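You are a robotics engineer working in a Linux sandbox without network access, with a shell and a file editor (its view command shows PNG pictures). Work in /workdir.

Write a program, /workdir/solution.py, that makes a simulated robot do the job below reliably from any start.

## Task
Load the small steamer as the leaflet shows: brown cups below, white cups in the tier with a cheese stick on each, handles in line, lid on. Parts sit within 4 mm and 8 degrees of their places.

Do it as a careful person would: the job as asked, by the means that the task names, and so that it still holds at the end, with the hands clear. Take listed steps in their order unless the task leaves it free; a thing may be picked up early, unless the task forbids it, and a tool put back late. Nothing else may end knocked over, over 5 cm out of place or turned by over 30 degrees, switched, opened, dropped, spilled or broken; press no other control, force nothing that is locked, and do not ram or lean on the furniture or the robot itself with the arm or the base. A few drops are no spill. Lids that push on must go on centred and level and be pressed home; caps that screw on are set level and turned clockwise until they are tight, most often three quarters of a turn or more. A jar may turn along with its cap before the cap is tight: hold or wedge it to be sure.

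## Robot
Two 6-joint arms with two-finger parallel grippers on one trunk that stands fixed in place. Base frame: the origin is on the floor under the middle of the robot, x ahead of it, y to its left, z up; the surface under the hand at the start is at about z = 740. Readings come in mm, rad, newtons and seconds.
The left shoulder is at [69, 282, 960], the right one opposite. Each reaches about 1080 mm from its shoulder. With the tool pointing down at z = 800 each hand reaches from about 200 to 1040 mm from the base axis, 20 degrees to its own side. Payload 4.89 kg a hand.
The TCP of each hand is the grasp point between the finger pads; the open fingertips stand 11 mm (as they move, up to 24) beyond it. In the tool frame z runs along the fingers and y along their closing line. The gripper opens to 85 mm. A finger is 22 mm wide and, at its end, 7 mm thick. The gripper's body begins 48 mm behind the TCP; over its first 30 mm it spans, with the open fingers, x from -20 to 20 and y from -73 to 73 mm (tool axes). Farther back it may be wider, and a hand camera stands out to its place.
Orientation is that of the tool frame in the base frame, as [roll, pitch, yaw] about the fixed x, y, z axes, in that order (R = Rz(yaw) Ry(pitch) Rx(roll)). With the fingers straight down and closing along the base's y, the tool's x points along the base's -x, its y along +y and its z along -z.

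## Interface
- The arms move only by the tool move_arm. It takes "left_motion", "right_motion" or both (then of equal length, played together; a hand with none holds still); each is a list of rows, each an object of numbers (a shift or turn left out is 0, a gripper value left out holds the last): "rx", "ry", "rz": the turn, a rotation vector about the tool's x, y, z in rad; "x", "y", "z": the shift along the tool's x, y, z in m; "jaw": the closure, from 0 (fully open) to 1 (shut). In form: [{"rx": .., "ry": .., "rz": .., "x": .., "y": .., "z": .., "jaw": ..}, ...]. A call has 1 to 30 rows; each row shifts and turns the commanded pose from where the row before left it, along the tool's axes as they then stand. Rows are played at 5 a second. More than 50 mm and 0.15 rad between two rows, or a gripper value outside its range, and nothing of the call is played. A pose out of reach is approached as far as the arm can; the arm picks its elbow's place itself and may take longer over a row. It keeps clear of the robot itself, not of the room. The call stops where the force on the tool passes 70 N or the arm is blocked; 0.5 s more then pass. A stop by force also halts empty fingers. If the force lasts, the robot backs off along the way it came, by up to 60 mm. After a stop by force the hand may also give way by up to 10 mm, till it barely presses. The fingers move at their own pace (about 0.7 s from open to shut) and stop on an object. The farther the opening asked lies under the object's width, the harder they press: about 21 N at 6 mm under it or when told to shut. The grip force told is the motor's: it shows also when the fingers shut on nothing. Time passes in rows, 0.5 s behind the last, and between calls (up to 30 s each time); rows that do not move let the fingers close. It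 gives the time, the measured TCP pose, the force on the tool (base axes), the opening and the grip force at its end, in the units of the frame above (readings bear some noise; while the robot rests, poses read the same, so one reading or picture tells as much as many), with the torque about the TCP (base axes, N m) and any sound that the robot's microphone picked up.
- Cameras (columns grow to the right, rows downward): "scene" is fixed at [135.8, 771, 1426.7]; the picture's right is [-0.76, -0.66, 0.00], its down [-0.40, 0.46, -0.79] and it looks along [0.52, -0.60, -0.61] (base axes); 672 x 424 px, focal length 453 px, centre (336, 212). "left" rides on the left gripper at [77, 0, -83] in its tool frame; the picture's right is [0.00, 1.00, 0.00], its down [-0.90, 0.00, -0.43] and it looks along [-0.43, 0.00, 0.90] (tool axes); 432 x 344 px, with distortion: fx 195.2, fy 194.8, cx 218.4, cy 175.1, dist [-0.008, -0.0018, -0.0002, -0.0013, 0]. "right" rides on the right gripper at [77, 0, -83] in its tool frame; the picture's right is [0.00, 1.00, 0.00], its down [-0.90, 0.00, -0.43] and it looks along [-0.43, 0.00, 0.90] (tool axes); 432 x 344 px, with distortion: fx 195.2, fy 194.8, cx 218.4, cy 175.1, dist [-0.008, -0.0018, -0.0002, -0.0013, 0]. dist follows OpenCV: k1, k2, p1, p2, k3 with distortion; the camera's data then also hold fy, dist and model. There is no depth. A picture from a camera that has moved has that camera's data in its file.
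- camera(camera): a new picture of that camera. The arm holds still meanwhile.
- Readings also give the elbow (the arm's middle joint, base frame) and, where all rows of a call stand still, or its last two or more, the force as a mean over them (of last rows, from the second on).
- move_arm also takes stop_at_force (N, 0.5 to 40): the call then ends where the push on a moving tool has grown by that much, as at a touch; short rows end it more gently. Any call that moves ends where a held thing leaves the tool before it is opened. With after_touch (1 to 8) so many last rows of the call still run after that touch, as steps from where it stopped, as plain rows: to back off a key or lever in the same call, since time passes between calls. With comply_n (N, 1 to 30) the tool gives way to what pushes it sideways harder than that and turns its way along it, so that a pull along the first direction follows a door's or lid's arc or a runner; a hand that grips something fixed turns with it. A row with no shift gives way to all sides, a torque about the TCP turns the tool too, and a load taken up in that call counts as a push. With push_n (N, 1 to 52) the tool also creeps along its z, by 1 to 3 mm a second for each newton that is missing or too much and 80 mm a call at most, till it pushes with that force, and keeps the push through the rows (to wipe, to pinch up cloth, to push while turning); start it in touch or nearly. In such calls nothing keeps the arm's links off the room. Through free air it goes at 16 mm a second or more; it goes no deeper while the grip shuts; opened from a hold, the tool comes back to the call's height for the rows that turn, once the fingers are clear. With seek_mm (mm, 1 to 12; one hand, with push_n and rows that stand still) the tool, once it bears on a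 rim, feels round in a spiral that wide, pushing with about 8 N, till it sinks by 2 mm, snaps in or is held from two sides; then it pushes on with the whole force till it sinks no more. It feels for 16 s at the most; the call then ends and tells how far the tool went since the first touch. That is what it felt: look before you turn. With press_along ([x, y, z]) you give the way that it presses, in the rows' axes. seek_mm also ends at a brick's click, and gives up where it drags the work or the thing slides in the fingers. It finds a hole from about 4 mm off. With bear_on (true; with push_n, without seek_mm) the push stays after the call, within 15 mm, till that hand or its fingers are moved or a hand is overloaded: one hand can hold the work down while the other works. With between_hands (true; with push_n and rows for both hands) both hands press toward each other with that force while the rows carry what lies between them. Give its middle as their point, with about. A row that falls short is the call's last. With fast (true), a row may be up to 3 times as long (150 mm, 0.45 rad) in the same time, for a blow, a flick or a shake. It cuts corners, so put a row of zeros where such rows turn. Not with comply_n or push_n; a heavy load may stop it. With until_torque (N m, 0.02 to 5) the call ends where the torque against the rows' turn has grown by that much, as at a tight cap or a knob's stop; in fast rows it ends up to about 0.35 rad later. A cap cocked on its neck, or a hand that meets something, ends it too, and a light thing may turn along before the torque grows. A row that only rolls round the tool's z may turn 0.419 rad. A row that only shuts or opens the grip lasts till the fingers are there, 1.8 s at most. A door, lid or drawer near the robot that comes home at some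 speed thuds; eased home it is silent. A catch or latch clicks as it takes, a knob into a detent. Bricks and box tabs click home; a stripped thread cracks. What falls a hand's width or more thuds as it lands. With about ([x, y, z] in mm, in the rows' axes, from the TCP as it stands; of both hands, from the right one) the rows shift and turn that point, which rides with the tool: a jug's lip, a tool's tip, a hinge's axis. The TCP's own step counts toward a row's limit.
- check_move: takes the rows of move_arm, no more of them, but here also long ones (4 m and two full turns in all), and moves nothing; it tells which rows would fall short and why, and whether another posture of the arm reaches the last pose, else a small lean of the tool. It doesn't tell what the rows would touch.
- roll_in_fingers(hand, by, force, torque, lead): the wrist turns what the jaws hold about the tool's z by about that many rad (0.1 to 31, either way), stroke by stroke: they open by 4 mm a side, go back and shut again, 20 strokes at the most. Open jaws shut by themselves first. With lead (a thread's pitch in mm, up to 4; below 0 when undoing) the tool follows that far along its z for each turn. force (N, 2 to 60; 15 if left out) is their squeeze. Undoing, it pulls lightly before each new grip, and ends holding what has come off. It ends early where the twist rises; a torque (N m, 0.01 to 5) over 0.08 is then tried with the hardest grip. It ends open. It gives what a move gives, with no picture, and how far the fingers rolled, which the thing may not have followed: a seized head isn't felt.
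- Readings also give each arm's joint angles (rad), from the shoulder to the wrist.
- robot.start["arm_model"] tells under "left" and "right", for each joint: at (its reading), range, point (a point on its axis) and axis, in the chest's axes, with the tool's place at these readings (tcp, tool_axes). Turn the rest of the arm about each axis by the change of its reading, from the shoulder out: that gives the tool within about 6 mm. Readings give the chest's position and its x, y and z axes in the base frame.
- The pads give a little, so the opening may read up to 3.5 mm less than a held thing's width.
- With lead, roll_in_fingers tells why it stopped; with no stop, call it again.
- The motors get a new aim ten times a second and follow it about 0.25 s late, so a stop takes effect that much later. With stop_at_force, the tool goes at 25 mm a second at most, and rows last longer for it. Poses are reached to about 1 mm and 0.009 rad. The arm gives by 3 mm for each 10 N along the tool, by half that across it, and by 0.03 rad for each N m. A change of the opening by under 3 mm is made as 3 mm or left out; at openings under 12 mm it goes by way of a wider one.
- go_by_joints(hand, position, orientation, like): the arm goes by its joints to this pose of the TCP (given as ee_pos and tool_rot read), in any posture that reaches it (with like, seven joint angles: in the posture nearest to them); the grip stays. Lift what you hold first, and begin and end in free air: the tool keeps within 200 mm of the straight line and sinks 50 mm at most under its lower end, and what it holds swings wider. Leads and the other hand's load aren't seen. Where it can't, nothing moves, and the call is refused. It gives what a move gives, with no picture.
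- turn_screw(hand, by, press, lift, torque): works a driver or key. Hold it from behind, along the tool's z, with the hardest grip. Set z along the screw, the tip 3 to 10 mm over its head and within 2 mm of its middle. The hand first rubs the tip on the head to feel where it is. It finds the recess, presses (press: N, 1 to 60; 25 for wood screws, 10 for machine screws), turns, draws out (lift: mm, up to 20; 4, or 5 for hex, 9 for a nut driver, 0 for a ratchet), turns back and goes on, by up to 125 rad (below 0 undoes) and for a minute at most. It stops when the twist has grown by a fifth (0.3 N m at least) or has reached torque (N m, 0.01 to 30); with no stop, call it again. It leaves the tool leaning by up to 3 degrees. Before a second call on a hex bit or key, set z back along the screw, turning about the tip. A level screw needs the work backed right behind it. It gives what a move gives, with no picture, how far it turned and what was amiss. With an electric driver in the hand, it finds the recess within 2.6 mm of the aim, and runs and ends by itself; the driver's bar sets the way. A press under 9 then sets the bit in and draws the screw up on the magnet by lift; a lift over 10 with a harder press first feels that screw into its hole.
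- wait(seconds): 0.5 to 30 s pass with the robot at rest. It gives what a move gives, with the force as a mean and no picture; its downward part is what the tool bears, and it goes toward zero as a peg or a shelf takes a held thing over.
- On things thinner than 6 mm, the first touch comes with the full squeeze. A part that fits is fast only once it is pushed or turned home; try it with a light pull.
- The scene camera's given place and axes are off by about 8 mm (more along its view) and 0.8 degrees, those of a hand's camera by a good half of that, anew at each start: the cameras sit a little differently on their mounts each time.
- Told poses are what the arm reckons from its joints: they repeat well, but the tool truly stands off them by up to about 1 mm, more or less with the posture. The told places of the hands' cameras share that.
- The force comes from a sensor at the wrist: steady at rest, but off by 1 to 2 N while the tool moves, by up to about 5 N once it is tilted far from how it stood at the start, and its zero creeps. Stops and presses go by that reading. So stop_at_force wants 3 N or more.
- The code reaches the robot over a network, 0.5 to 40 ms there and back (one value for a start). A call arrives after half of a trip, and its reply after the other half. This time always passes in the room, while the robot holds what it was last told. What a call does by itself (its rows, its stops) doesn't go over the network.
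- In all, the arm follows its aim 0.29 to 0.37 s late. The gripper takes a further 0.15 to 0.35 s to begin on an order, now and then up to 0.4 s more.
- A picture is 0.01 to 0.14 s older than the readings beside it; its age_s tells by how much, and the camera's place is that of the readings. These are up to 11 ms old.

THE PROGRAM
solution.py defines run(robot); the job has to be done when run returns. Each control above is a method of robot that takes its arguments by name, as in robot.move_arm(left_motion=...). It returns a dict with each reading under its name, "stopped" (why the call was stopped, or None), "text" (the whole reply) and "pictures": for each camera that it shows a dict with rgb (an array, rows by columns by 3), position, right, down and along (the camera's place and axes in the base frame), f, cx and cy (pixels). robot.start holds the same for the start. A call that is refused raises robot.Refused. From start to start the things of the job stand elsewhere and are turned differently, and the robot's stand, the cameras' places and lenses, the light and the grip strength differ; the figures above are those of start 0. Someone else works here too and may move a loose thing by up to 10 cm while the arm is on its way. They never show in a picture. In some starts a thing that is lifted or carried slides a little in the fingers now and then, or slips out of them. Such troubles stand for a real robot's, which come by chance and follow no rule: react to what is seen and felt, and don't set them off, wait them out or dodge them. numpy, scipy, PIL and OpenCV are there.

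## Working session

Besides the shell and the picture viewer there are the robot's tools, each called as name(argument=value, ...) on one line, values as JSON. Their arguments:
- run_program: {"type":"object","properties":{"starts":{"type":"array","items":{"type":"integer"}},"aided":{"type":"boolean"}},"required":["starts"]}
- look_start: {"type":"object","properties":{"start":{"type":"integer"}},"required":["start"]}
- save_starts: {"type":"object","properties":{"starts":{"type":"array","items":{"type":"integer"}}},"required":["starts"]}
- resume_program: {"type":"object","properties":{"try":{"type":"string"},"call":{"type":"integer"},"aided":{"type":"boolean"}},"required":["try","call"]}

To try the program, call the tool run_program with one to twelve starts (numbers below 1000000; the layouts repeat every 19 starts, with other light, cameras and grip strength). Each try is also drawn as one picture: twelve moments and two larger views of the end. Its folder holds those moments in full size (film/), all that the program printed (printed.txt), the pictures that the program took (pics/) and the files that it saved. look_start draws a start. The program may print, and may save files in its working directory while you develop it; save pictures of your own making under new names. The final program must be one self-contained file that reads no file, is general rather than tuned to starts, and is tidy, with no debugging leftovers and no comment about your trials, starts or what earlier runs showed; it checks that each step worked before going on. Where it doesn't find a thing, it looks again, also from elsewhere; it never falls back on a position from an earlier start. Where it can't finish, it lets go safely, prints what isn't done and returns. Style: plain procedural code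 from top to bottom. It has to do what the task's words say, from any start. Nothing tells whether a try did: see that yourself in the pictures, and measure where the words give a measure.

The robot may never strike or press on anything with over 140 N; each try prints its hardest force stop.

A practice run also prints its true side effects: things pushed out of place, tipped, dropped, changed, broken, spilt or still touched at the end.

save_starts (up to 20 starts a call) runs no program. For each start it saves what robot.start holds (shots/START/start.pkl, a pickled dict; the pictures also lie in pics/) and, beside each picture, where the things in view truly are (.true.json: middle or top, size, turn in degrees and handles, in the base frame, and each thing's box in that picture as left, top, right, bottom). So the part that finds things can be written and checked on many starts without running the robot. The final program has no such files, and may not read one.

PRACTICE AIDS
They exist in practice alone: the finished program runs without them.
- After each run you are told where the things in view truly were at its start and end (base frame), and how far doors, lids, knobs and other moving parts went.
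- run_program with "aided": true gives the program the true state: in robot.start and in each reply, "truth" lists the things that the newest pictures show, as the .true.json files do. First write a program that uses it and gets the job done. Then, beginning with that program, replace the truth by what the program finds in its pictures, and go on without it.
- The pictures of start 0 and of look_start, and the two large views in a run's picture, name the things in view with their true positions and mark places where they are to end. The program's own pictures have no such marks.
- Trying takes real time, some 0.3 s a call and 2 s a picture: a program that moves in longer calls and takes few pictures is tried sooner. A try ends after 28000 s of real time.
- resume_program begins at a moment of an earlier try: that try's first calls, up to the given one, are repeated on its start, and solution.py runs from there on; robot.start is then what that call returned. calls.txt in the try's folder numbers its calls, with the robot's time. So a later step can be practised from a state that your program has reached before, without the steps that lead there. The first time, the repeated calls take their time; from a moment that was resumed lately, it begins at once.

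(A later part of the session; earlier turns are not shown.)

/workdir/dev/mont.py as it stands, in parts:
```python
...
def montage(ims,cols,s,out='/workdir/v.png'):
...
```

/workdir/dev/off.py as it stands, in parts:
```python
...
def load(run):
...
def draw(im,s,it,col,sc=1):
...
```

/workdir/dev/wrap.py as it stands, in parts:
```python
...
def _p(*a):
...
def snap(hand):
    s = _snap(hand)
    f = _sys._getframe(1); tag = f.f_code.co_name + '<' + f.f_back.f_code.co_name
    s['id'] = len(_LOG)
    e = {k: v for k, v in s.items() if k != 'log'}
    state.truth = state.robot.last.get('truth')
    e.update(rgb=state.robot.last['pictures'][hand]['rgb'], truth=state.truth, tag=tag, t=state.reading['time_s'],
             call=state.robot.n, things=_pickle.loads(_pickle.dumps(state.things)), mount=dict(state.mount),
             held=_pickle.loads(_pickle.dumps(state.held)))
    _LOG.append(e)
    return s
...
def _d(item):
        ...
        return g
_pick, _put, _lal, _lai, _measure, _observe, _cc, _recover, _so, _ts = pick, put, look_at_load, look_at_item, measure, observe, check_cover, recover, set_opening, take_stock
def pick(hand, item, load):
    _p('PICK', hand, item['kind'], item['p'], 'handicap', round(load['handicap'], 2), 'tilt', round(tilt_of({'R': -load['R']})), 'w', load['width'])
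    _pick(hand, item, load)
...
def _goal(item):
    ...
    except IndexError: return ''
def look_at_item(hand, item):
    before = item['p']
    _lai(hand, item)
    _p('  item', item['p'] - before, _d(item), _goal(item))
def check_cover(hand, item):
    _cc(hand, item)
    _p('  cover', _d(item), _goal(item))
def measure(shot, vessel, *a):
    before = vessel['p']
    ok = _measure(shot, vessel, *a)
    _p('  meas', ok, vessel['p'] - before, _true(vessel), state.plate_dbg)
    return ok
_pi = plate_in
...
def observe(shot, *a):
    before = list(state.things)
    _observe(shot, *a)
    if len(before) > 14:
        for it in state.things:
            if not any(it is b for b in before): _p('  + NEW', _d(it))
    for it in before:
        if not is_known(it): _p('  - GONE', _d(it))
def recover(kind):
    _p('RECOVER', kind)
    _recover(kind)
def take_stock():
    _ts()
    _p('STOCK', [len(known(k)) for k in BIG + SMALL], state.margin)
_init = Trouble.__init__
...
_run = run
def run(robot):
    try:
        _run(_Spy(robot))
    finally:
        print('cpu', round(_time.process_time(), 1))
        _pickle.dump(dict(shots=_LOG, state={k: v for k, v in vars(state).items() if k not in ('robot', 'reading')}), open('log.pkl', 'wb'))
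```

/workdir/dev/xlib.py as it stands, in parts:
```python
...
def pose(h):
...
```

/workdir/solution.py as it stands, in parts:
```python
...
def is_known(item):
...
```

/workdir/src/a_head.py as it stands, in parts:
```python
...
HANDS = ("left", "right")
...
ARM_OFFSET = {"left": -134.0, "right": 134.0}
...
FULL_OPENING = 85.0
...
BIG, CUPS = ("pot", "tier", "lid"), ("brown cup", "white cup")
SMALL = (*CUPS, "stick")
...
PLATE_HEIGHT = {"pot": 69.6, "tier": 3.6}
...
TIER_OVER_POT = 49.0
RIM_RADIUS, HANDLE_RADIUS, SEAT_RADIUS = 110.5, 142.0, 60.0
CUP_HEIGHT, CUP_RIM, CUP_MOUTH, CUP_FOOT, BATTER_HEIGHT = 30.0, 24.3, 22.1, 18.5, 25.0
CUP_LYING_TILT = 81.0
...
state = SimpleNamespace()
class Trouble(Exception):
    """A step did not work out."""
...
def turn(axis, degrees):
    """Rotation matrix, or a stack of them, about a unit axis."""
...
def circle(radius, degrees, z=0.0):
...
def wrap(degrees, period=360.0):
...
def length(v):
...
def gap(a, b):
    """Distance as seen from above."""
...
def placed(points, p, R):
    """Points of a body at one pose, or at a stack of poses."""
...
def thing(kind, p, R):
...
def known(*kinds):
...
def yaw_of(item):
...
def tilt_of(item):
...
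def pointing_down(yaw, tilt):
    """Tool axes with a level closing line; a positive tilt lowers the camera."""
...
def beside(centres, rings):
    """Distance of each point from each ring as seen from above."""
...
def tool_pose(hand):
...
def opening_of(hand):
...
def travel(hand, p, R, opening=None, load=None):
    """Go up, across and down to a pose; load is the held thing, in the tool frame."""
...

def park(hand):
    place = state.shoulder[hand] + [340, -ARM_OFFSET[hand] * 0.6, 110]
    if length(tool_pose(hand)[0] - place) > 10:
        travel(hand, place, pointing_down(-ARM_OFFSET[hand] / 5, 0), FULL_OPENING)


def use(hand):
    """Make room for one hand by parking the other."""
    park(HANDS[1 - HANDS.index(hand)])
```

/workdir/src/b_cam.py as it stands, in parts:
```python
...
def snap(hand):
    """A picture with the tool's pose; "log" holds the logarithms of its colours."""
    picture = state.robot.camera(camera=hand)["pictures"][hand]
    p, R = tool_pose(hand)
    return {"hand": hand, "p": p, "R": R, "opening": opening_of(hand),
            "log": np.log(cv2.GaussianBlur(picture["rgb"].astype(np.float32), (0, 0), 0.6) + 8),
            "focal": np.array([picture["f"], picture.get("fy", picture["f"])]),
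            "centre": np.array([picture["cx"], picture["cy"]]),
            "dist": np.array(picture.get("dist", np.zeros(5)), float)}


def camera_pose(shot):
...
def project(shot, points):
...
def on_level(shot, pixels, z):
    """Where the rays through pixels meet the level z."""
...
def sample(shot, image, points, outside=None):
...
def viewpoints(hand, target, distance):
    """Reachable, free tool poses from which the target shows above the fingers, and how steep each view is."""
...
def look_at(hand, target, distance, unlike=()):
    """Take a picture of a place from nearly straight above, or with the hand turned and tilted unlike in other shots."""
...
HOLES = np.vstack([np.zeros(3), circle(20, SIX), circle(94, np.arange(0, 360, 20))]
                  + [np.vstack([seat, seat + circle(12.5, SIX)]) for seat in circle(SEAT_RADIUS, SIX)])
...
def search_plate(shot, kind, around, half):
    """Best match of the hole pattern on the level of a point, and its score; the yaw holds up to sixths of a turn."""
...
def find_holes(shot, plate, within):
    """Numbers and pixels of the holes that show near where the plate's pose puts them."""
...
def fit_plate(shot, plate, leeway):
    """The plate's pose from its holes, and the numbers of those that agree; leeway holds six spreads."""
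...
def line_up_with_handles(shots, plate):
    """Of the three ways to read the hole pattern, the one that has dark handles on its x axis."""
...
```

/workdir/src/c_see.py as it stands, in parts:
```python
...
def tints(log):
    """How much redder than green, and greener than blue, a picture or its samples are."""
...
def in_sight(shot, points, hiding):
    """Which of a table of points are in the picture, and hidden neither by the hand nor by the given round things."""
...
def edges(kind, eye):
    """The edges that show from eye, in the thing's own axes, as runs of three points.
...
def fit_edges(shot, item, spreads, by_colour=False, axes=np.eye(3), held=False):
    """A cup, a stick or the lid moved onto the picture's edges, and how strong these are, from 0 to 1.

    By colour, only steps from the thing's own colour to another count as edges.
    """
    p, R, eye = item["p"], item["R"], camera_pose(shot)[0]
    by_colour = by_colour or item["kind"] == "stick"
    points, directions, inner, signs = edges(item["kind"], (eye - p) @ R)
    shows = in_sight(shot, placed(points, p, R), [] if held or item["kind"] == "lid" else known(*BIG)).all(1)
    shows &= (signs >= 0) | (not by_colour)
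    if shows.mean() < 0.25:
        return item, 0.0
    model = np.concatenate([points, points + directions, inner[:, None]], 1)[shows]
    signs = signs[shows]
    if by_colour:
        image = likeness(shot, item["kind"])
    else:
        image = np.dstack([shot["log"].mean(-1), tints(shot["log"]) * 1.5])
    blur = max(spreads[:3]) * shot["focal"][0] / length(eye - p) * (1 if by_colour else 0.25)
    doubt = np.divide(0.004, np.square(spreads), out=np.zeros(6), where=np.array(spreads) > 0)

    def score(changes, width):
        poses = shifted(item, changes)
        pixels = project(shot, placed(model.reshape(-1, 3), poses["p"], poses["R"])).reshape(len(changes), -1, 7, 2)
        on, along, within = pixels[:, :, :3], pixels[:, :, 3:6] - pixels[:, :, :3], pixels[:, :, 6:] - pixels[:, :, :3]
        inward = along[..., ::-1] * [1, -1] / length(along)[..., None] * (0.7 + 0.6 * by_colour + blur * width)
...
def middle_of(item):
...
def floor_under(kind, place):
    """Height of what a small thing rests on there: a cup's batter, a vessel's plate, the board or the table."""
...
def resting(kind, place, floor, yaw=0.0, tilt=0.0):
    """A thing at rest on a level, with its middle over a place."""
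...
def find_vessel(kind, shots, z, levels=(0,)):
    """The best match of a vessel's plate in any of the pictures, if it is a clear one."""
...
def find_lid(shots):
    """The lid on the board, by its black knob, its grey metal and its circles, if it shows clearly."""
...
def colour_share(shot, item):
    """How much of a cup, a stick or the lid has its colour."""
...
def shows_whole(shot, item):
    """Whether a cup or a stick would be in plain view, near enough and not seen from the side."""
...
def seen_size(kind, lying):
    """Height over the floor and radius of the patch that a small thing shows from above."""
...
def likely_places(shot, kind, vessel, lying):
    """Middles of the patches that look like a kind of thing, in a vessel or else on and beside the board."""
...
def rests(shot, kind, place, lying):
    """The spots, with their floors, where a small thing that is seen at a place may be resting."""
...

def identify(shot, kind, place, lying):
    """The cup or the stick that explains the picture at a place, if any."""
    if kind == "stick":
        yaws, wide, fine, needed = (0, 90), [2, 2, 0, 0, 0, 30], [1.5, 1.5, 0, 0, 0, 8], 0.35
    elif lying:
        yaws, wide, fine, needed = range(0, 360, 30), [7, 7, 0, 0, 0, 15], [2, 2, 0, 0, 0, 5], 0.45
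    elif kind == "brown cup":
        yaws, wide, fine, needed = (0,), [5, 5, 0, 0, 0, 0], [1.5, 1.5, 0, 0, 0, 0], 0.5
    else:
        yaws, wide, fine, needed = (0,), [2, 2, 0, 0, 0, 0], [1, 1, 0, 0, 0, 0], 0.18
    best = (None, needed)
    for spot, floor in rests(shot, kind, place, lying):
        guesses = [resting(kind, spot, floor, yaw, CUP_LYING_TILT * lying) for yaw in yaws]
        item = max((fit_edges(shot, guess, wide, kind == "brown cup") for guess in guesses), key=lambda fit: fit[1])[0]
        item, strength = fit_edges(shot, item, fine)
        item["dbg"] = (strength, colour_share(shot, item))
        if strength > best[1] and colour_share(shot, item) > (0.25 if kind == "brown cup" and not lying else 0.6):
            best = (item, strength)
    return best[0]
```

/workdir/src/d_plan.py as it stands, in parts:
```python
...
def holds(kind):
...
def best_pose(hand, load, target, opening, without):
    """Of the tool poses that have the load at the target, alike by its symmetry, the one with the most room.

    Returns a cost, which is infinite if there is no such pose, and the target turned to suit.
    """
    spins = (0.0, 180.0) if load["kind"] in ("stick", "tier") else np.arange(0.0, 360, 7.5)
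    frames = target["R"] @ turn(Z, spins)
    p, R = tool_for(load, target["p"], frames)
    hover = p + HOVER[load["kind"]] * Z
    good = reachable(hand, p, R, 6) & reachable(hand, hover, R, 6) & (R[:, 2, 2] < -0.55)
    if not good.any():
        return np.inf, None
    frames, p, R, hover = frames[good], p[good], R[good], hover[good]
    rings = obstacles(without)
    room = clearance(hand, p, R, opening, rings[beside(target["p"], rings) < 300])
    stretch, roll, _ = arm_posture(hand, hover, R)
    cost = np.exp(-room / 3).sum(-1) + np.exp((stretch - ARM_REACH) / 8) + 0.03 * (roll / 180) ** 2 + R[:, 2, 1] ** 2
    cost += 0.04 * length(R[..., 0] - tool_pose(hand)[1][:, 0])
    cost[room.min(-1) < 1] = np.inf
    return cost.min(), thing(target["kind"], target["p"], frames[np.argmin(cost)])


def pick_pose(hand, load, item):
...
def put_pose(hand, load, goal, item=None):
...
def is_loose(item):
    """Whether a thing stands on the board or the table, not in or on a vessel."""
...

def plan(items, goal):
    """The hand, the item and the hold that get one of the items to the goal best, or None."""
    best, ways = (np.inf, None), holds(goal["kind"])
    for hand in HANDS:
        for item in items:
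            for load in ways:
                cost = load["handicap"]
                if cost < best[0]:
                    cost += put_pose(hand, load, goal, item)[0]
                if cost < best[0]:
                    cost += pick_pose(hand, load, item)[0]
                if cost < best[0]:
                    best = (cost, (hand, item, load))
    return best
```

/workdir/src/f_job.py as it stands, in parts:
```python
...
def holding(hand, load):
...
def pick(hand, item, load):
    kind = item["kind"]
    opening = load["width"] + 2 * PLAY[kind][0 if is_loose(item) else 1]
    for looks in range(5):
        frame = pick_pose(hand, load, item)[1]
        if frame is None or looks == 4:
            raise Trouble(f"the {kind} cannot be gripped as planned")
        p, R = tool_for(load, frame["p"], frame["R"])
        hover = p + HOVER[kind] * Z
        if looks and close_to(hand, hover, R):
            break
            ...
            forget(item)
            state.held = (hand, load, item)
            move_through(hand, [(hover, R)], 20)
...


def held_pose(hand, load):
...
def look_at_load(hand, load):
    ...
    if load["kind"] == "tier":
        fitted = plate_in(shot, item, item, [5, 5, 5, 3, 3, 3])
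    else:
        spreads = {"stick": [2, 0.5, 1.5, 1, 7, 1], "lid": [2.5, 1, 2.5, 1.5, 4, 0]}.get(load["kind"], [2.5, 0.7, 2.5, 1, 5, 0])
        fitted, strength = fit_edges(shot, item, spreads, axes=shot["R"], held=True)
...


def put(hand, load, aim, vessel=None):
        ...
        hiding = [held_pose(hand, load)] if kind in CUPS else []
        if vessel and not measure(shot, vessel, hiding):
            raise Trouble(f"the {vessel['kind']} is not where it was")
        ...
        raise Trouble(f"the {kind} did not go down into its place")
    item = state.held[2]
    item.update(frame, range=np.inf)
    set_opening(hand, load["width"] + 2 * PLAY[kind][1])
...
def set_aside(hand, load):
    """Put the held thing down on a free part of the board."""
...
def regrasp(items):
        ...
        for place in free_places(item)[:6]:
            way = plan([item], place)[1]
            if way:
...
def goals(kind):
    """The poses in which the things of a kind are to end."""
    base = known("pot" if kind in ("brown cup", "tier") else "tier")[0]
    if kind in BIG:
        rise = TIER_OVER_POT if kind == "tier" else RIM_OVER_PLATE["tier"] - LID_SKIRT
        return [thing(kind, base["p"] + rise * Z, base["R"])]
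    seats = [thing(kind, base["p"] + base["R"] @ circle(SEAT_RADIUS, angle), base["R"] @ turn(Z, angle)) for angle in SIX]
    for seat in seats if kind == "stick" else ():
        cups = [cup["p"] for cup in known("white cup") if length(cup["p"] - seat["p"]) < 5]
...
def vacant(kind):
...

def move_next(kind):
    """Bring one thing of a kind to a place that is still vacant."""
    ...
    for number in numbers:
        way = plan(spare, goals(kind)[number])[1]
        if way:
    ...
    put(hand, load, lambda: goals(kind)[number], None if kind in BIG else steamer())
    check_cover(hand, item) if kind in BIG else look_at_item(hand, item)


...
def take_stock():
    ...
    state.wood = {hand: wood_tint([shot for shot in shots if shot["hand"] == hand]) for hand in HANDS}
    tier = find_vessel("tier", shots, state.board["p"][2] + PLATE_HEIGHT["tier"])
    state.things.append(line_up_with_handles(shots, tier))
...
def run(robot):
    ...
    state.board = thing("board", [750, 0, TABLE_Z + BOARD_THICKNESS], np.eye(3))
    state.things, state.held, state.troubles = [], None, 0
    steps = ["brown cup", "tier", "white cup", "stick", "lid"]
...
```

View /workdir/v.png

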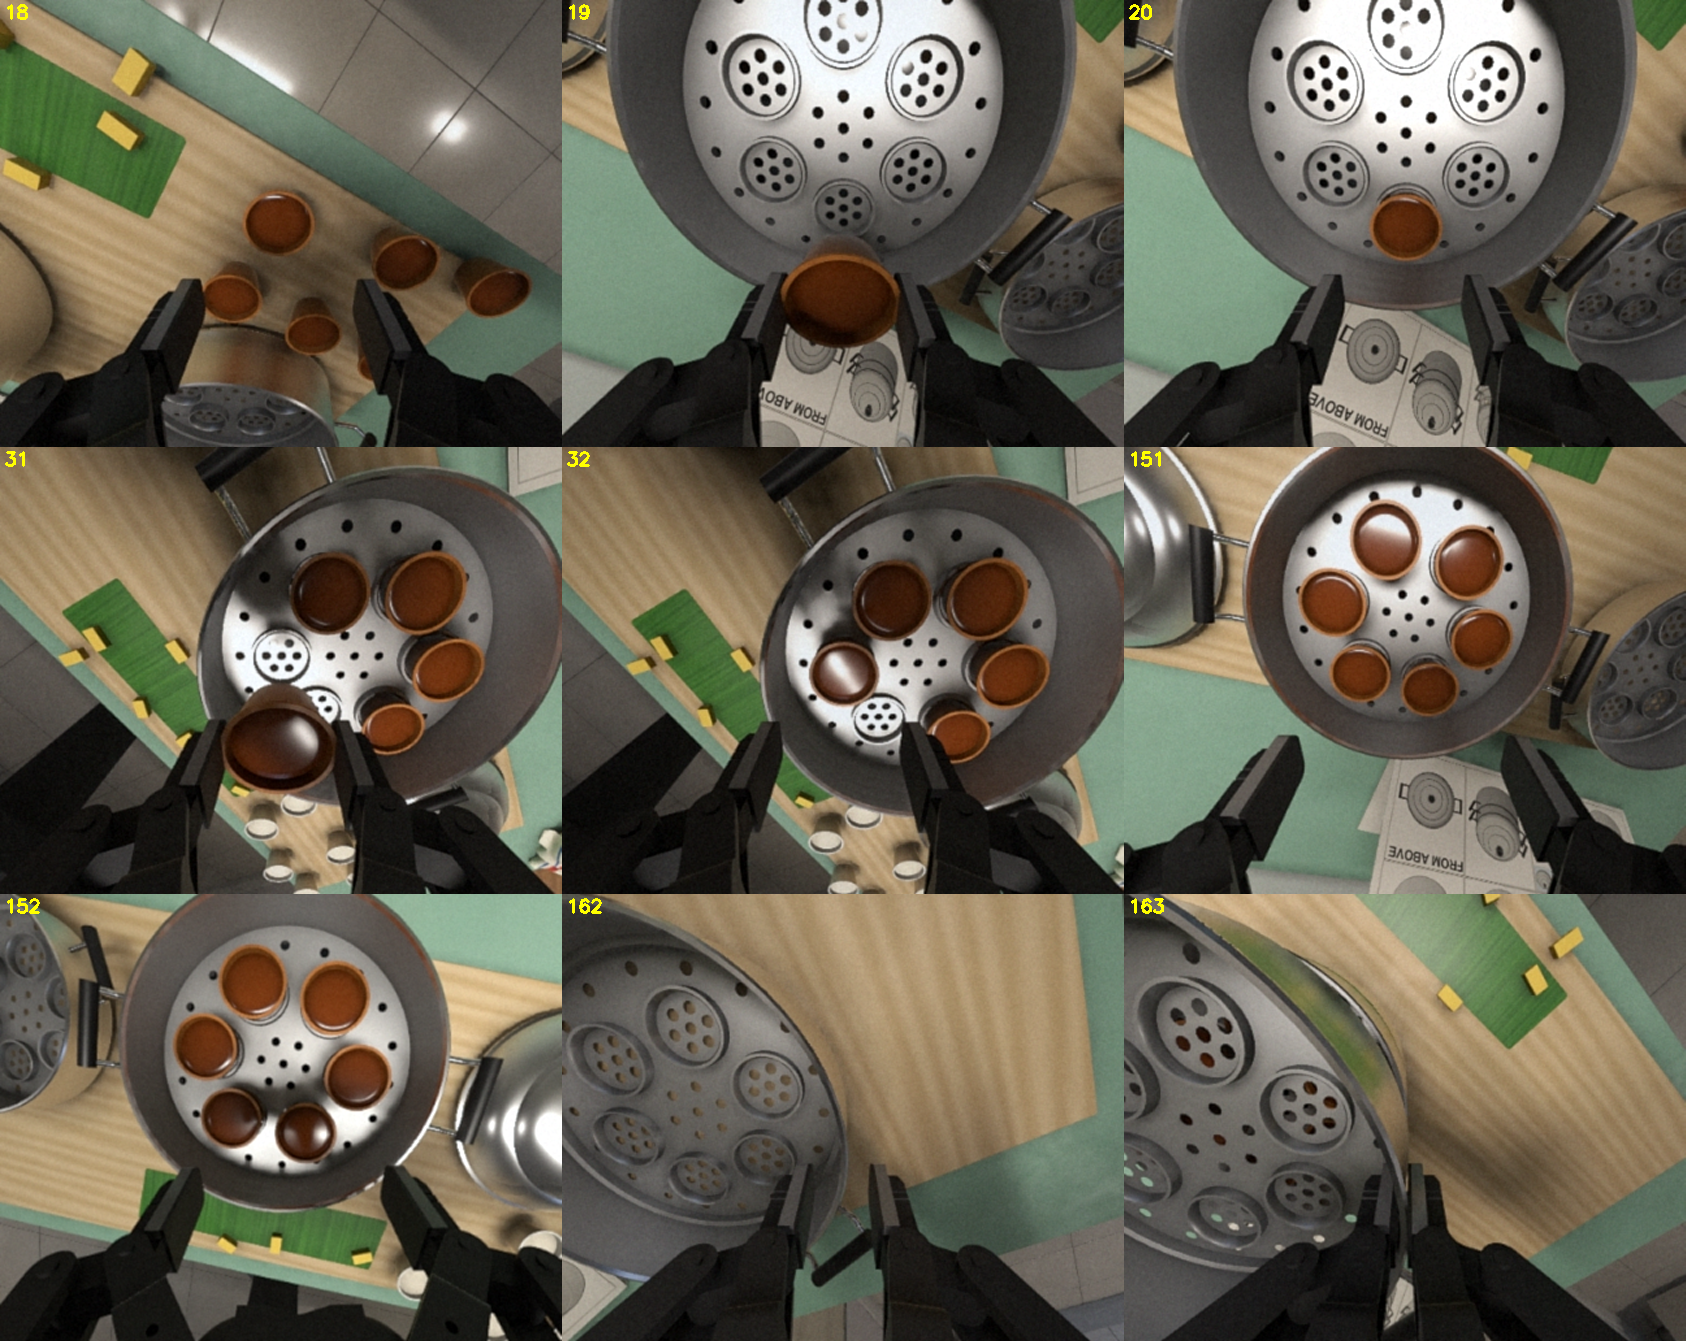

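```bash
cd /workdir && cat > t19.py <<'E'
exec(open('/workdir/dev/off.py').read())
S=load('010_start0')
ims=[]
def crop(s,its,sc=5,half=36):
    im=cv2.resize(s['rgb'],None,fx=sc,fy=sc,interpolation=cv2.INTER_CUBIC);im0=im.copy()
    for it,c in zip(its,((0,255,255),(255,0,255))): draw(im,s,it,c,sc)
    q=project(s,middle_of(its[0])[None])[0].round().astype(int)*sc;h=half*sc
    return [cv2.resize(np.pad(i,((h,h),(h,h),(0,0)))[q[1]:q[1]+2*h,q[0]:q[0]+2*h],(360,360)) for i in (im0,im)]
for i,c in ((18,(551,323)),(20,(828,108)),(36,(652,239)),(151,(828,109)),(32,(725,109))):
    s=S[i]; state.things=[t for t in s['things'] if t['kind'] in BIG]
    t=min(s['truth'],key=lambda t:gap(t['centre'],c)); tr=resting('brown cup',t['centre'],t['centre'][2]-15)
    it,st=fit_edges(s,tr,[1.5,1.5,0,0,0,0]); 
    red=(tints(s['log'])-state.wood[s['hand']])[...,0]
    print(i,it['p']-tr['p'],round(st,2),round(colour_share(s,it),2),[np.percentile(sample(s,red,placed(circle(r,np.arange(0,360,15),z),it['p'],it['R'])[None]),[10,50,90]) for r,z in ((15,27),(23,30))])
    ims+=crop(s,[tr,it])
s=S[19];l=s['held'][1];it=thing(l['kind'],s['p']+s['R']@l['p'],s['R']@l['R'])
ims+=crop(s,[it,fit_edges(s,it,[2.5,.7,2.5,1,5,0],axes=s['R'],held=True)[0]],4,60)
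montage(ims,4,1)
for i in (163,164,168,173,178):
    s=S[i];l=s['held'][1];it=thing(l['kind'],s['p']+s['R']@l['p'],s['R']@l['R'])
    f,ag=fit_plate(s,it,np.array([5,5,5,3,3,3.]));t=[t for t in s['truth'] if 'tier' in t['name']][0]
    print(i,len(find_holes(s,f,2.5)[0]),len(ag),f['p']+29.4*f['R'][:,2]-t['centre'],round(tilt_of(f),1),t['tilt'],round(yaw_of(f),1),t['yaw'])
E
python3 t19.py
```

```text
18 [1.58 0.46 0.  ] 0.76 0.86 [array([0.51, 0.54, 0.56]), array([0.18, 0.27, 0.44])]
20 [ 1.58 -0.05  0.  ] 0.86 0.86 [array([0.51, 0.53, 0.56]), array([0.2 , 0.26, 0.41])]
36 [ 2.52 -0.08  0.  ] 0.78 0.81 [array([0.46, 0.49, 0.53]), array([0.11, 0.23, 0.42])]
151 [1.29 0.02 0.  ] 0.88 0.86 [array([0.52, 0.53, 0.56]), array([0.21, 0.26, 0.39])]
32 [-0.34  0.94  0.  ] 0.94 0.37 [array([-0.09,  0.13,  0.24]), array([0.07, 0.16, 0.18])]
163 33 19 [ 1.13 -0.8  -0.5 ] 0.8 1 88.9 -91.0
164 43 38 [ 0.94 -0.16 -0.37] 0.7 1 111.4 -69.0
168 30 18 [ 1.01 -0.11 -0.13] 0.3 1 88.2 -92.0
173 34 18 [ 0.62 -0.63 -0.51] 1.0 1 88.7 -91.0
178 30 18 [ 0.15 -0.71  0.3 ] 0.4 1 88.9 -91.0
```

View /workdir/v.png

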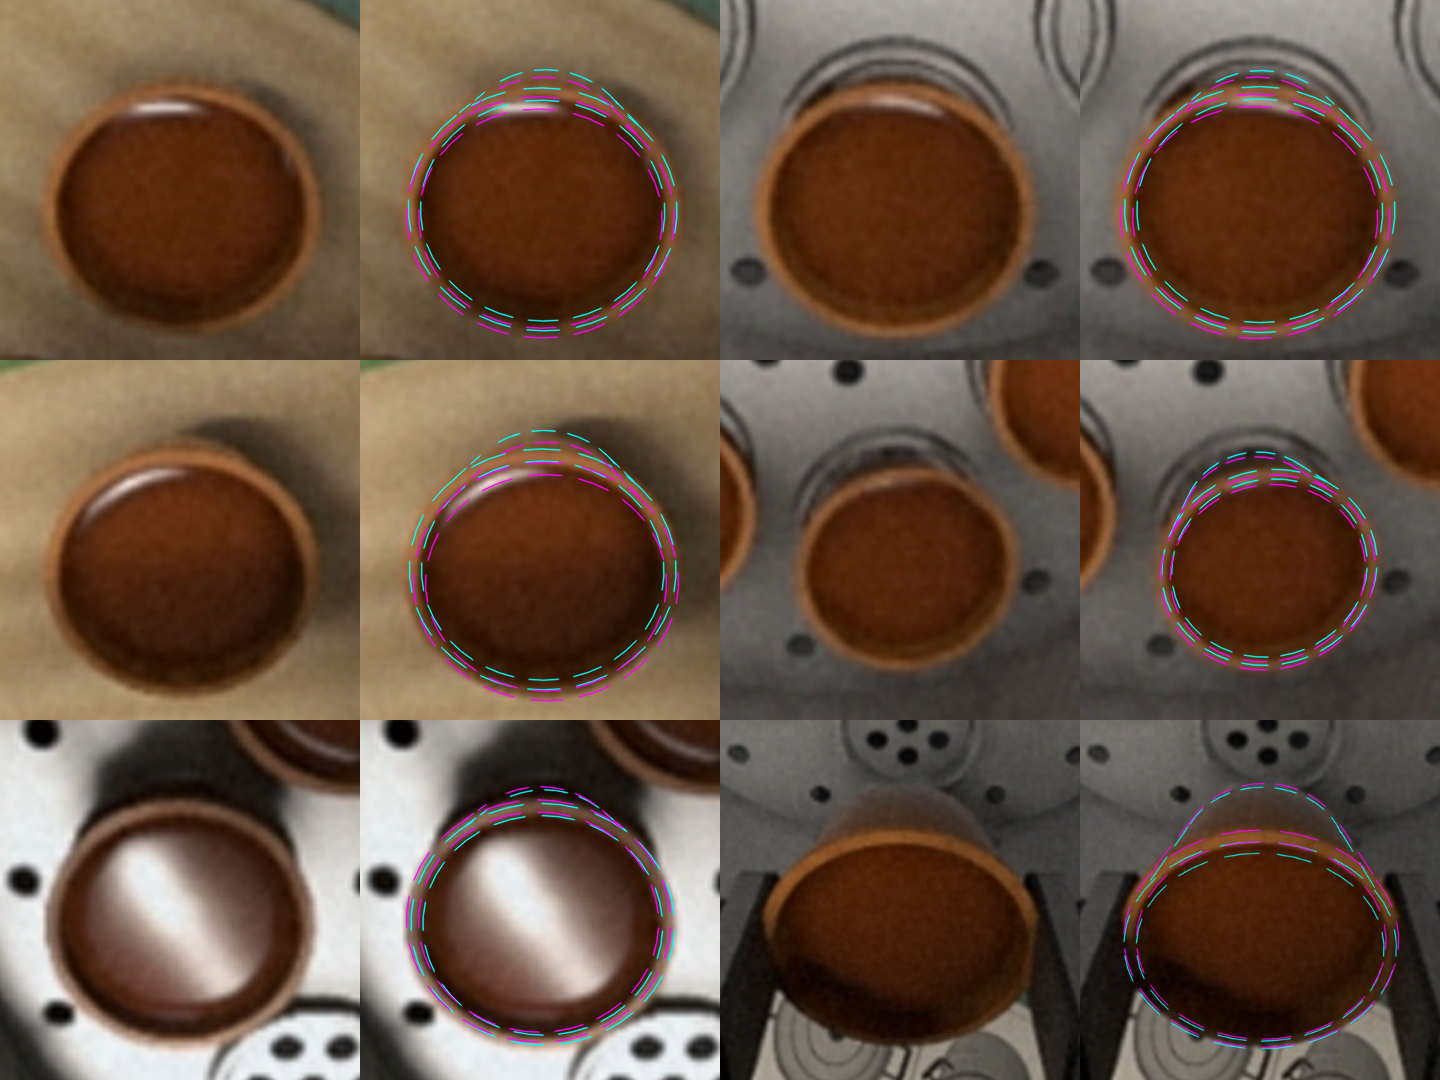

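```bash
cd /workdir && cat > t20.py <<'E'
exec(open('/workdir/dev/off.py').read())
S=load('010_start0')
src=open('/workdir/src/c_see.py').read()
for K,R0 in ((0,0),(2,0.25),(4,0.25),(4,0.15),(6,0.2)):
    exec(src.replace('image = np.dstack([shot["log"].mean(-1), tints(shot["log"]) * 1.5])',f'image = np.dstack([shot["log"].mean(-1)+{K}*np.clip(tints(shot["log"])[...,0]-state.wood[shot["hand"]][0]-{R0},-0.3,0), tints(shot["log"]) * 1.5]).astype(np.float32)'),globals())
    E=[];H=[]
    for s in S[18:40]+S[95:99]+S[146:162]:
        state.things=[t for t in s['things'] if t['kind'] in BIG]
        for t in s['truth']:
            if 'brown' in t['name']:
                tr=resting('brown cup',t['centre'],t['centre'][2]-15)
                if s['held'] and gap(t['centre'],s['p'])<10:
                    l=s['held'][1];it=thing(l['kind'],s['p']+s['R']@l['p'],s['R']@l['R'])
                    it,st=fit_edges(s,it,[2.5,.7,2.5,1,5,0],axes=s['R'],held=True)
                    H.append([*((middle_of(it)-t['centre'])@s['R']),tilt_of(it),st])
                elif shows_whole(s,tr):
                    it,st=fit_edges(s,tr,[1.5,1.5,0,0,0,0]);E.append((gap(it['p'],tr['p']),st))
    print(K,R0,len(E),np.percentile(np.array(E)[:,0],[50,80,95,100]),np.min(np.array(E)[:,1]).round(2),'held',np.mean(H,0),np.std(H,0))
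E
python3 t20.py
```

```text
0 0 93 [0.88 1.58 2.01 2.52] 0.56 held [-0.03 -0.16 -0.77  2.02  0.79] [1.14 0.31 0.61 0.75 0.04]
2 0.25 93 [0.68 0.97 1.73 2.15] 0.56 held [-0.05 -0.18 -0.72  2.08  0.79] [0.8  0.32 0.37 0.48 0.04]
4 0.25 93 [0.61 1.   1.51 2.68] 0.56 held [-0.1  -0.16 -0.62  2.06  0.82] [0.79 0.31 0.48 0.43 0.03]
4 0.15 93 [0.67 1.09 1.86 2.36] 0.56 held [ 0.2  -0.14 -0.98  1.85  0.82] [1.02 0.33 0.51 0.58 0.03]
6 0.2 93 [0.6  1.11 1.49 1.76] 0.54 held [-0.01 -0.13 -0.76  2.01  0.85] [1.17 0.33 0.74 0.59 0.03]
```

```bash
cd /workdir && python3 - <<'E'
p='src/c_see.py'; s=open(p).read()
s=s.replace('''        image = np.dstack([shot["log"].mean(-1), tints(shot["log"]) * 1.5])
''','''        image = np.dstack([shot["log"].mean(-1), tints(shot["log"]) * 1.5])
        if item["kind"] == "brown cup":
            image[..., 0] += 5 * np.clip(image[..., 1] / 1.5 - state.wood[shot["hand"]][0] - 0.2, -0.3, 0)
''')
s=s.replace('''    By colour, only steps from the thing's own colour to another count as edges.
''','''    By colour, only steps from the thing's own colour to another count as edges. On a brown cup, white glints count
    as dark, lest they be taken for its rim.
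''')
old=s[s.index('    best = (None, needed)\n'):]
new='''    best = None
    for spot, floor in rests(shot, kind, place, lying):
        guesses = [resting(kind, spot, floor, yaw, CUP_LYING_TILT * lying) for yaw in yaws]
        item = max((fit_edges(shot, guess, wide) for guess in guesses), key=lambda fit: fit[1])[0]
        item, strength = fit_edges(shot, item, fine)
        item["dbg"] = (strength, colour_share(shot, item))
        coloured = colour_share(shot, item) > (0.15 if kind == "brown cup" and not lying else 0.6)
        if strength > needed and coloured and not holes_show_through(shot, item):
            best, needed = dict(item, strength=strength, range=length(item["p"] - camera_pose(shot)[0])), strength
    return best
'''
s=s.replace(old,new)
s=s.replace("yaws, wide, fine, needed = (0,), [5, 5, 0, 0, 0, 0], [1.5, 1.5, 0, 0, 0, 0], 0.5","yaws, wide, fine, needed = (0,), [4, 4, 0, 0, 0, 0], [1.5, 1.5, 0, 0, 0, 0], 0.5")
s=s.replace('''def identify(''','''def holes_show_through(shot, item):
    """Whether holes of a plate have been seen in the picture where a cup would hide them."""
    if item["kind"] == "stick" or not shot["holes"]:
        return False
    middle = middle_of(item)
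    return (gap(on_level(shot, np.array(shot["holes"]), middle[2]), middle) < CUP_FOOT - 2).sum() >= 2


def identify(''')
open(p,'w').write(s)

p='src/b_cam.py'; s=open(p).read()
s=s.replace('''"opening": opening_of(hand),
''','''"opening": opening_of(hand), "holes": [],
''')
open(p,'w').write(s)

p='src/a_head.py'; s=open(p).read()
old=s[s.index('def park('):s.index('def use(')]
new='''def park(hand):
    place = state.shoulder[hand] + [340, -ARM_OFFSET[hand] * 0.6, 110]
    R = pointing_down(-ARM_OFFSET[hand] / 5, 0)
    if length(tool_pose(hand)[0] - place) < 10:
        return
    if state.held and state.held.hand == hand:
        travel(hand, place, tool_pose(hand)[1], load=state.held.load)
    else:
        travel(hand, place, R, FULL_OPENING)


'''
s=s.replace(old,new)
open(p,'w').write(s)

p='src/d_plan.py'; s=open(p).read()
old=s[s.index('def plan('):]
new='''def plan(items, goal):
    """The hand, the item and the hold that get one of the items to the goal best, or None."""
    least, best = np.inf, None
    for load in holds(goal["kind"]):
        for hand in HANDS:
            cost = load["handicap"] + 0.08
            if cost < least:
                cost += put_pose(hand, load, goal, items[0])[0]
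            for item in items if cost < least else ():
                total = cost + pick_pose(hand, load, item)[0] - 0.08
                if total < least:
                    least, best = total, (hand, item, load)
    return best
'''
s=s.replace(old,new)
s=s.replace("rings[beside(target[\"p\"], rings) < 300]","rings[beside(target[\"p\"], rings) < np.where(rings[:, 4] > target[\"p\"][2] + 40, 300, 170)]")
open(p,'w').write(s)
E
cat > src/e_track.py <<'E'


# ---------------------------------------------------------------- keeping track

def among(item, items):
    return any(item is other for other in items)


def forget(item):
    state.things = [other for other in state.things if other is not item]


def missing():
    """The kinds of which not all things are known or in a hand."""
    held = state.held.load["kind"] if state.held else None
    return [kind for kind in BIG + SMALL if len(known(kind)) + (kind == held) < (6 if kind in SMALL else 1)]


def steamer():
    """The uppermost vessel of the steamer as it stands so far."""
    return known("tier" if "tier" in state.done else "pot")[0]


def uncovered(vessel):
    return not any(gap(item["p"], vessel["p"]) < RIM_RADIUS and item["p"][2] > vessel["p"][2] + 20 for item in known(*BIG))


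def within(item, vessel):
    return gap(item["p"], vessel["p"]) < RIM_RADIUS and -5 < item["p"][2] - vessel["p"][2] < TIER_OVER_POT - 5


def relocate(vessel, pose):
    """Give a vessel a new pose, and take along what it holds, and the pot under a tier that is seated."""
    p, spin = vessel["p"], pose["R"] @ vessel["R"].T
    for item in state.things:
        if within(item, vessel) or "tier" in state.done and gap(item["p"], p) < RIM_RADIUS:
            item.update(p=pose["p"] + spin @ (item["p"] - p), R=spin @ item["R"])


def plate_in(shot, vessel, guess, free, hiding=()):
    """The vessel's pose from its holes, if enough of those that should show lie near where the guess has them.

    A free vessel may be tilted, and may have anything beneath its holes.
    """
    fitted, agreeing = fit_plate(shot, guess, np.array([5, 5, 5, 3, 3, 3] if free else [3, 3, 1, 0.01, 0.01, 2]))
    holes = placed(HOLES, fitted["p"], fitted["R"])
    cups = [thing(cup["kind"], fitted["p"] + fitted["R"] @ ((cup["p"] - vessel["p"]) @ vessel["R"]), cup["R"])
            for cup in known(*CUPS) if within(cup, vessel)] + list(hiding)
    expected = in_sight(shot, holes[None], [fitted, *cups])[0]
    for cup in cups:
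        expected &= gap(holes, cup["p"]) > CUP_RIM
    fitted["dbg"] = (len(agreeing), expected.sum(), expected[agreeing].sum())
    if expected[agreeing].sum() < max(7, (0.25 if free else 0.45) * expected.sum()):
        return None
    shot["holes"] += list(project(shot, holes[agreeing]))
    return fitted if free else thing(fitted["kind"], fitted["p"], turn(Z, yaw_of(fitted)))


def measure(shot, item, guess=None, hiding=()):
    """Bring the pose of the pot, the tier or the lid up to date; tells whether the picture shows it about there."""
    free = item["kind"] not in state.done and not is_loose(item)
    if item["kind"] == "lid":
        fitted, strength = fit_edges(shot, guess or item, [2.5, 2.5, 2.5, 2, 2, 0] if free else [3, 3, 0, 0, 0, 0])
        state.plate_dbg = [round(strength, 2), round(colour_share(shot, fitted), 2)]
        if strength < 0.3:
            return False
        item.update(fitted)
        return True
    fitted = plate_in(shot, item, guess or item, free, hiding)
    if fitted:
        relocate(item, fitted)
    return fitted is not None


def same_thing(a, b):
    """Whether two sightings are too near each other to be two things, allowing for a mistaken floor."""
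    reach = 12.5 if a["kind"] == "stick" else 35
    return gap(middle_of(a), middle_of(b)) < reach + min(abs(a["p"][2] - b["p"][2]), 12)


def differs(a, b):
    turned = a["kind"] == "stick" and abs(wrap(yaw_of(a) - yaw_of(b), 180)) > 15
    return turned or length(middle_of(a) - middle_of(b)) > 4 or abs(tilt_of(a) - tilt_of(b)) > 30


def observe_kind(shot, kind, vessel, tipped):
    """Bring the things of one kind up to date, in a vessel or else on the board; tipped adds a search for lying cups."""
    here = [item for item in known(kind) if (within(item, vessel) if vessel else is_loose(item))]
    watched = [item for item in here if shows_whole(shot, item)]
    places = [(place, False) for place in likely_places(shot, kind, vessel, False)]
    for item in watched:
        lying = tilt_of(item) > 45
        place = np.append(middle_of(item)[:2], floor_under(kind, middle_of(item)) + seen_size(kind, lying)[0])
        if lying or not any(length(place - other) < 3 for other, _ in places):
            places.append((place, lying))
    if tipped and kind in CUPS:
        places += [(place, True) for place in likely_places(shot, kind, vessel, True)]
    found = [item for place, lying in places if (item := identify(shot, kind, place, lying)) and shows_whole(shot, item)]
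    kept = []
    for item in sorted(found, key=lambda item: (tilt_of(item) > 45, -item["strength"])):
        if any(same_thing(item, other) for other in kept):
            continue
        kept.append(item)
        old = next((other for other in here if same_thing(item, other)), None)
        if old is None:
            state.things.append(item)
        elif item["range"] < old["range"] * (2 if differs(item, old) else 1.3):
            old.update(item)
    for item in watched:
        near = length(item["p"] - camera_pose(shot)[0]) < 1.3 * max(item["range"], 200)
        if not any(same_thing(item, other) for other in kept) and (near or colour_share(shot, item) < 0.1):
            forget(item)


def observe(shot, vessel=None, tipped=()):
    """Bring the cups and sticks on the board, and in a vessel that has been measured in this picture, up to date."""
    for kind in SMALL:
        if vessel and kind in (SMALL[1:] if "tier" in state.done else SMALL[:1]):
            observe_kind(shot, kind, vessel, kind in tipped)
        if kind not in state.done:
            observe_kind(shot, kind, None, kind in tipped)


def look_from_either(place, distance):
    """A picture of a place by the hand on its side, or else by the other one; a hand that holds something stays."""
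    hands = HANDS if (place - state.board["p"]) @ state.board["R"][:, 1] > 0 else HANDS[::-1]
    for hand in hands:
        if not (state.held and state.held.hand == hand) and len(viewpoints(hand, place, distance)[0]):
            return look_at(hand, place, distance)
    return None


def inspect(item):
    """Look at the pot, the tier or the lid from above, follow it if it has moved, and see what it holds."""
    for distance in (240, 340, 240, 400, 260):
        shot = look_from_either(item["p"] + (40 * Z if item["kind"] == "lid" else 0), distance)
        if shot and measure(shot, item) and distance < 300:
            return observe(shot, item if item["kind"] != "lid" and uncovered(item) else None, missing())
        if shot and distance > 300:
            follow(shot, item)
    if item["kind"] != "pot" and item["kind"] not in state.done:
        forget(item)
    raise Trouble(f"the {item['kind']} is not where it was")


def follow(shot, item):
    """Find the pot, the tier or the lid anew in a picture of where it was."""
    if item["kind"] == "lid":
        guess = find_lid([shot]) if is_loose(item) else None
        return guess and measure(shot, item, guess)
    guess = search_plate(shot, item["kind"], item["p"], 140)[1]
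    return measure(shot, item, line_up_with_handles([shot], guess))


def on_board(x, y):
    return state.board["p"] + state.board["R"] @ [x, y, 0]


def notice_big(shots):
    """Add the tier and the lid to the known things, if they are missing and stand on the board in the pictures."""
    if "tier" in missing():
        tier = find_vessel("tier", shots, state.board["p"][2] + PLATE_HEIGHT["tier"])
        if tier and gap(tier["p"], known("pot")[0]["p"]) > 1.9 * RIM_RADIUS:
            state.things.append(line_up_with_handles(shots, tier))
    if "lid" in missing():
        state.things += filter(None, [find_lid(shots)])


def search(near=()):
    """Look at ever more places until nothing is missing."""
    views = [(place, 300) for place in near]
    if set(missing()) & set(BIG):
        views += [(on_board(70, y), 380) for y in (-330, 330, -150, 150)]
    views += [(on_board(-195, y), 280) for y in (-420, -280, -140, 0, 140, 280, 420)]
    views += [(on_board(x, y), 320) for x in (-60, 140) for y in (450, 170, -170, -450)]
    for place, distance in views:
        shot = missing() and look_from_either(place, distance)
        if shot:
            notice_big([shot])
            observe(shot)
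            observe(shot, None, missing())
E
python3 - <<'E'
p='/workdir/src/f_job.py'; s=open(p).read()
old=s[s.index('def look_at_item('):s.index('def pick(')]
new='''def look_at_item(hand, item):
    """Bring the thing under the hand, and its neighbours, up to date."""
    shot = snap(hand)
    big = item if item["kind"] in BIG else next((vessel for vessel in known("pot", "tier") if within(item, vessel)), None)
    if big and not measure(shot, big):
        raise Trouble(f"the {big['kind']} is not where it was")
    observe(shot, big if big is not item else None)
    if not among(item, state.things):
        raise Trouble(f"the {item['kind']} is not where it was")


'''
s=s.replace(old,new)
s=s.replace("state.held = (hand, load, item)","state.held = SimpleNamespace(hand=hand, load=load, item=item)")
s=s.replace("state.held[2]","state.held.item")
s=s.replace("plate_in(shot, item, item, [5, 5, 5, 3, 3, 3])\n    else:\n        spreads","plate_in(shot, item, item, True)\n    else:\n        spreads")
s=s.replace("measure(shot, vessel, hiding)","measure(shot, vessel, None, hiding)")
s=s.replace("item.update(frame, range=np.inf)","item.update(frame, range=300.0)")
s=s.replace("plan([item], place)[1]","plan([item], place)")
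s=s.replace("plan(spare, goals(kind)[number])[1]","plan(spare, goals(kind)[number])")
old=s[s.index('def check_cover('):s.index('def move_next(')]
s=s.replace(old,'')
s=s.replace('''    check_cover(hand, item) if kind in BIG else look_at_item(hand, item)
''','''    if kind in BIG:
        inspect(item)
    else:
        look_at_item(hand, item)
''')
old=s[s.index('def recover('):s.index('def take_stock(')]
new='''def recover():
    """Look at everything anew, find what is missing, and put down what is held."""
    near = []
    if state.held and not holding(state.held.hand, state.held.load):
        item, place = state.held.item, held_pose(state.held.hand, state.held.load)["p"]
        state.held = None
        near = [np.append(place[:2], state.board["p"][2])]
        if item["kind"] in BIG and gap(place, steamer()["p"]) < 40:
            state.things.append(goals(item["kind"])[0])
    for item in known(*BIG):
        if uncovered(item) and (item is steamer() or item["kind"] not in state.done):
            inspect(item)
    search(near)
    if state.held:
        use(state.held.hand)
        set_aside(state.held.hand, state.held.load)


def complete(kind):
    """Bring all things of a kind to their places, and see that they are there."""
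    troubled = False
    for _ in range(24 if kind in SMALL else 10):
        try:
            if troubled:
                recover()
            else:
                move_next(kind)
            if kind in SMALL and not vacant(kind):
                inspect(steamer())
            troubled = False
        except (Trouble, state.robot.Refused) as trouble:
            print(f"Trouble: {trouble}.")
            troubled = True
        if not troubled and not vacant(kind):
            return state.done.append(kind)
    raise Trouble(f"placing the {kind} keeps failing")


'''
s=s.replace(old,new)
old=s[s.index('    tier = find_vessel("tier", shots'):s.index('def run(')]
new='''    notice_big(shots)
    for shot in survey:
        observe(shot)
    search()


'''
s=s.replace(old,new)
old=s[s.index('    state.things, state.held, state.troubles'):]
new='''    state.things, state.held, state.done = [], None, []
    steps = ["brown cup", "tier", "white cup", "stick", "lid"]
    try:
        take_stock()
        for kind in steps:
            complete(kind)
    except (Trouble, robot.Refused) as trouble:
        print(f"Stopped: {trouble}. Not done: {', '.join(steps[len(state.done):])}.")
    for hand in HANDS:
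        park(hand)
'''
s=s.replace(old,new)
open(p,'w').write(s)

p='/workdir/dev/wrap.py'; s=open(p).read()
s=s.replace("observe, check_cover, recover","observe, inspect, recover")
old=s[s.index('def check_cover('):s.index('def measure(')]
s=s.replace(old,'''def inspect(item):
    _cc(item)
    _p('  insp', _d(item), _goal(item) if item['kind'] != 'pot' else '')
''')
s=s.replace('''def recover(kind):
    _p('RECOVER', kind)
    _recover(kind)''','''def recover():
    _p('RECOVER')
    _recover()''')
s=s.replace("held=_pickle.loads(_pickle.dumps(state.held)))","held=_pickle.loads(_pickle.dumps(state.held and (state.held.hand, state.held.load, state.held.item))), done=list(state.done))")
s=s.replace("if len(before) > 14:","if getattr(state, 'stocked', 0):")
s=s.replace("if not is_known(it)","if not among(it, state.things)")
s=s.replace("    _p('STOCK'","    state.stocked = 1\n    _p('STOCK'")
s+='''
_complete = complete
def complete(kind):
    _complete(kind)
    _p('DONE', kind)
    for it in known(kind): _p('     ', _d(it), _goal(it))
'''
open(p,'w').write(s)
E
cat > build.sh <<'E'
cd /workdir && cat src/*.py dev/wrap.py > solution.py && python3 dev/lint.py solution.py
E
cat > dev/lint.py <<'E'
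import ast,sys,builtins,symtable
src=open(sys.argv[1]).read(); tree=ast.parse(src)
top=symtable.symtable(src,'s','exec'); defined={s.get_name() for s in top.get_symbols() if s.is_assigned() or s.is_imported() or s.is_namespace()}
used=set()
def walk(t):
    for s in t.get_symbols():
        if s.is_referenced() and (s.is_global() or t is top):
            used.add(s.get_name())
            if s.get_name() not in defined and not hasattr(builtins,s.get_name()): print('undefined',s.get_name(),t.get_name())
    for c in t.get_children(): walk(c)
walk(top)
print('unused:',sorted(n for n in defined-used if not n.startswith('_')),'lines',src.count('\n'))
E
sh build.sh
```

```text
unused: ['minimize'] lines 1555
```

run_program(starts=[0], aided=true)

```text
start 0: the program ran to its end; ended at 1285 s after 573 calls; force stops 0; side effects: white cup is still touched; picture: runs/011_start0/film.png
truly, at the start (base frame, mm): small steamer pot middle [776.0, 78.0, 814.0], turned -90.0 degrees; small steamer tier middle [779.0, 393.0, 785.0], turned -68.0 degrees; small steamer lid middle [779.0, -227.0, 806.0], turned -90.0 degrees; brown batter cup middle [551.0, 323.0, 767.0], turned -90.0 degrees; white batter cup middle [554.0, -128.0, 767.0], turned -50.0 degrees; cheese stick middle [553.0, 200.0, 757.0], turned -11.0 degrees; brown batter cup middle [531.0, 422.0, 767.0], turned -95.0 degrees; white batter cup middle [516.0, -242.0, 767.0], turned 36.0 degrees; cheese stick middle [618.0, 147.0, 757.0], turned -2.0 degrees; brown batter cup middle [515.0, 507.0, 767.0], turned -131.0 degrees; white batter cup middle [522.0, -331.0, 767.0], turned -92.0 degrees; cheese stick middle [533.0, 112.0, 757.0], turned -27.0 degrees; brown batter cup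 middle [629.0, 323.0, 767.0], turned -90.0 degrees; white batter cup middle [627.0, -107.0, 767.0], turned 85.0 degrees; cheese stick middle [515.0, 198.0, 757.0], turned -102.0 degrees; brown batter cup middle [629.0, 403.0, 767.0], turned -90.0 degrees
truly, at the end (base frame, mm): small steamer pot middle [776.0, 78.0, 814.0], turned -90.0 degrees; small steamer tier middle [775.0, 78.0, 900.0], turned -91.0 degrees; small steamer lid middle [779.0, -227.0, 806.0], turned -90.0 degrees; white batter cup middle [401.0, 500.0, 1047.0], turned -59.0 degrees; cheese stick middle [553.0, 200.0, 757.0], turned -11.0 degrees; white batter cup middle [516.0, -242.0, 767.0], turned 36.0 degrees; cheese stick middle [618.0, 147.0, 757.0], turned -3.0 degrees; white batter cup middle [522.0, -331.0, 767.0], turned -92.0 degrees; cheese stick middle [533.0, 112.0, 757.0], turned -27.0 degrees; white batter cup middle [656.0, 239.0, 767.0], turned 89.0 degrees; cheese stick middle [515.0, 198.0, 757.0], turned -102.0 degrees; white batter cup middle [629.0, -247.0, 767.0], turned -90.0 degrees; cheese stick middle [557.0, -63.0, 757.0], turned -152.0 degrees; white batter cup middle [629.0, -327.0, 767.0], turned -90.0 degrees; cheese stick middle [549.0, 49.0, 757.0], turned 94.0 degrees; purple puto pack middle [696.0, -635.0, 762.0], turned 3.0 degrees
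Trouble: the left hand did not get to [828. 108. 940.]: stopped in row 1 (left hand): the held thing left the tool; the commanded pose is now the measured one.
Trouble: the brown cup has slipped out.
Trouble: the white cup did not go down into its place.
Trouble: the white cup did not go down into its place.
Trouble: the white cup did not go down into its place.
Trouble: the white cup did not go down into its place.
Trouble: the white cup did not go down into its place.
Trouble: the white cup did not go down into its place.
Trouble: the white cup did not go down into its place.
Trouble: the white cup did not go down into its place.
Trouble: the white cup did not go down into its place.
Trouble: the white cup did not go down into its place.
Trouble: the white cup did not go down into its place.
Trouble: the white cup did not go down into its place.
Trouble: the white cup did not go down into its place.
Trouble: the white cup did not go down into its place.
Trouble: the white cup did not go down into its place.
Trouble: the white cup did not go down into its place.
Trouble: the white cup did not go down into its place.
Trouble: the white cup did not go down into its place.
Trouble: the white cup did not go down into its place.
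Trouble: the white cup did not go down into its place.
Trouble: the white cup did not go down into its place.
Trouble: the white cup did not go down into its place.
Stopped: placing the white cup keeps failing. Not done: white cup, stick, lid.
cpu 121.5
```

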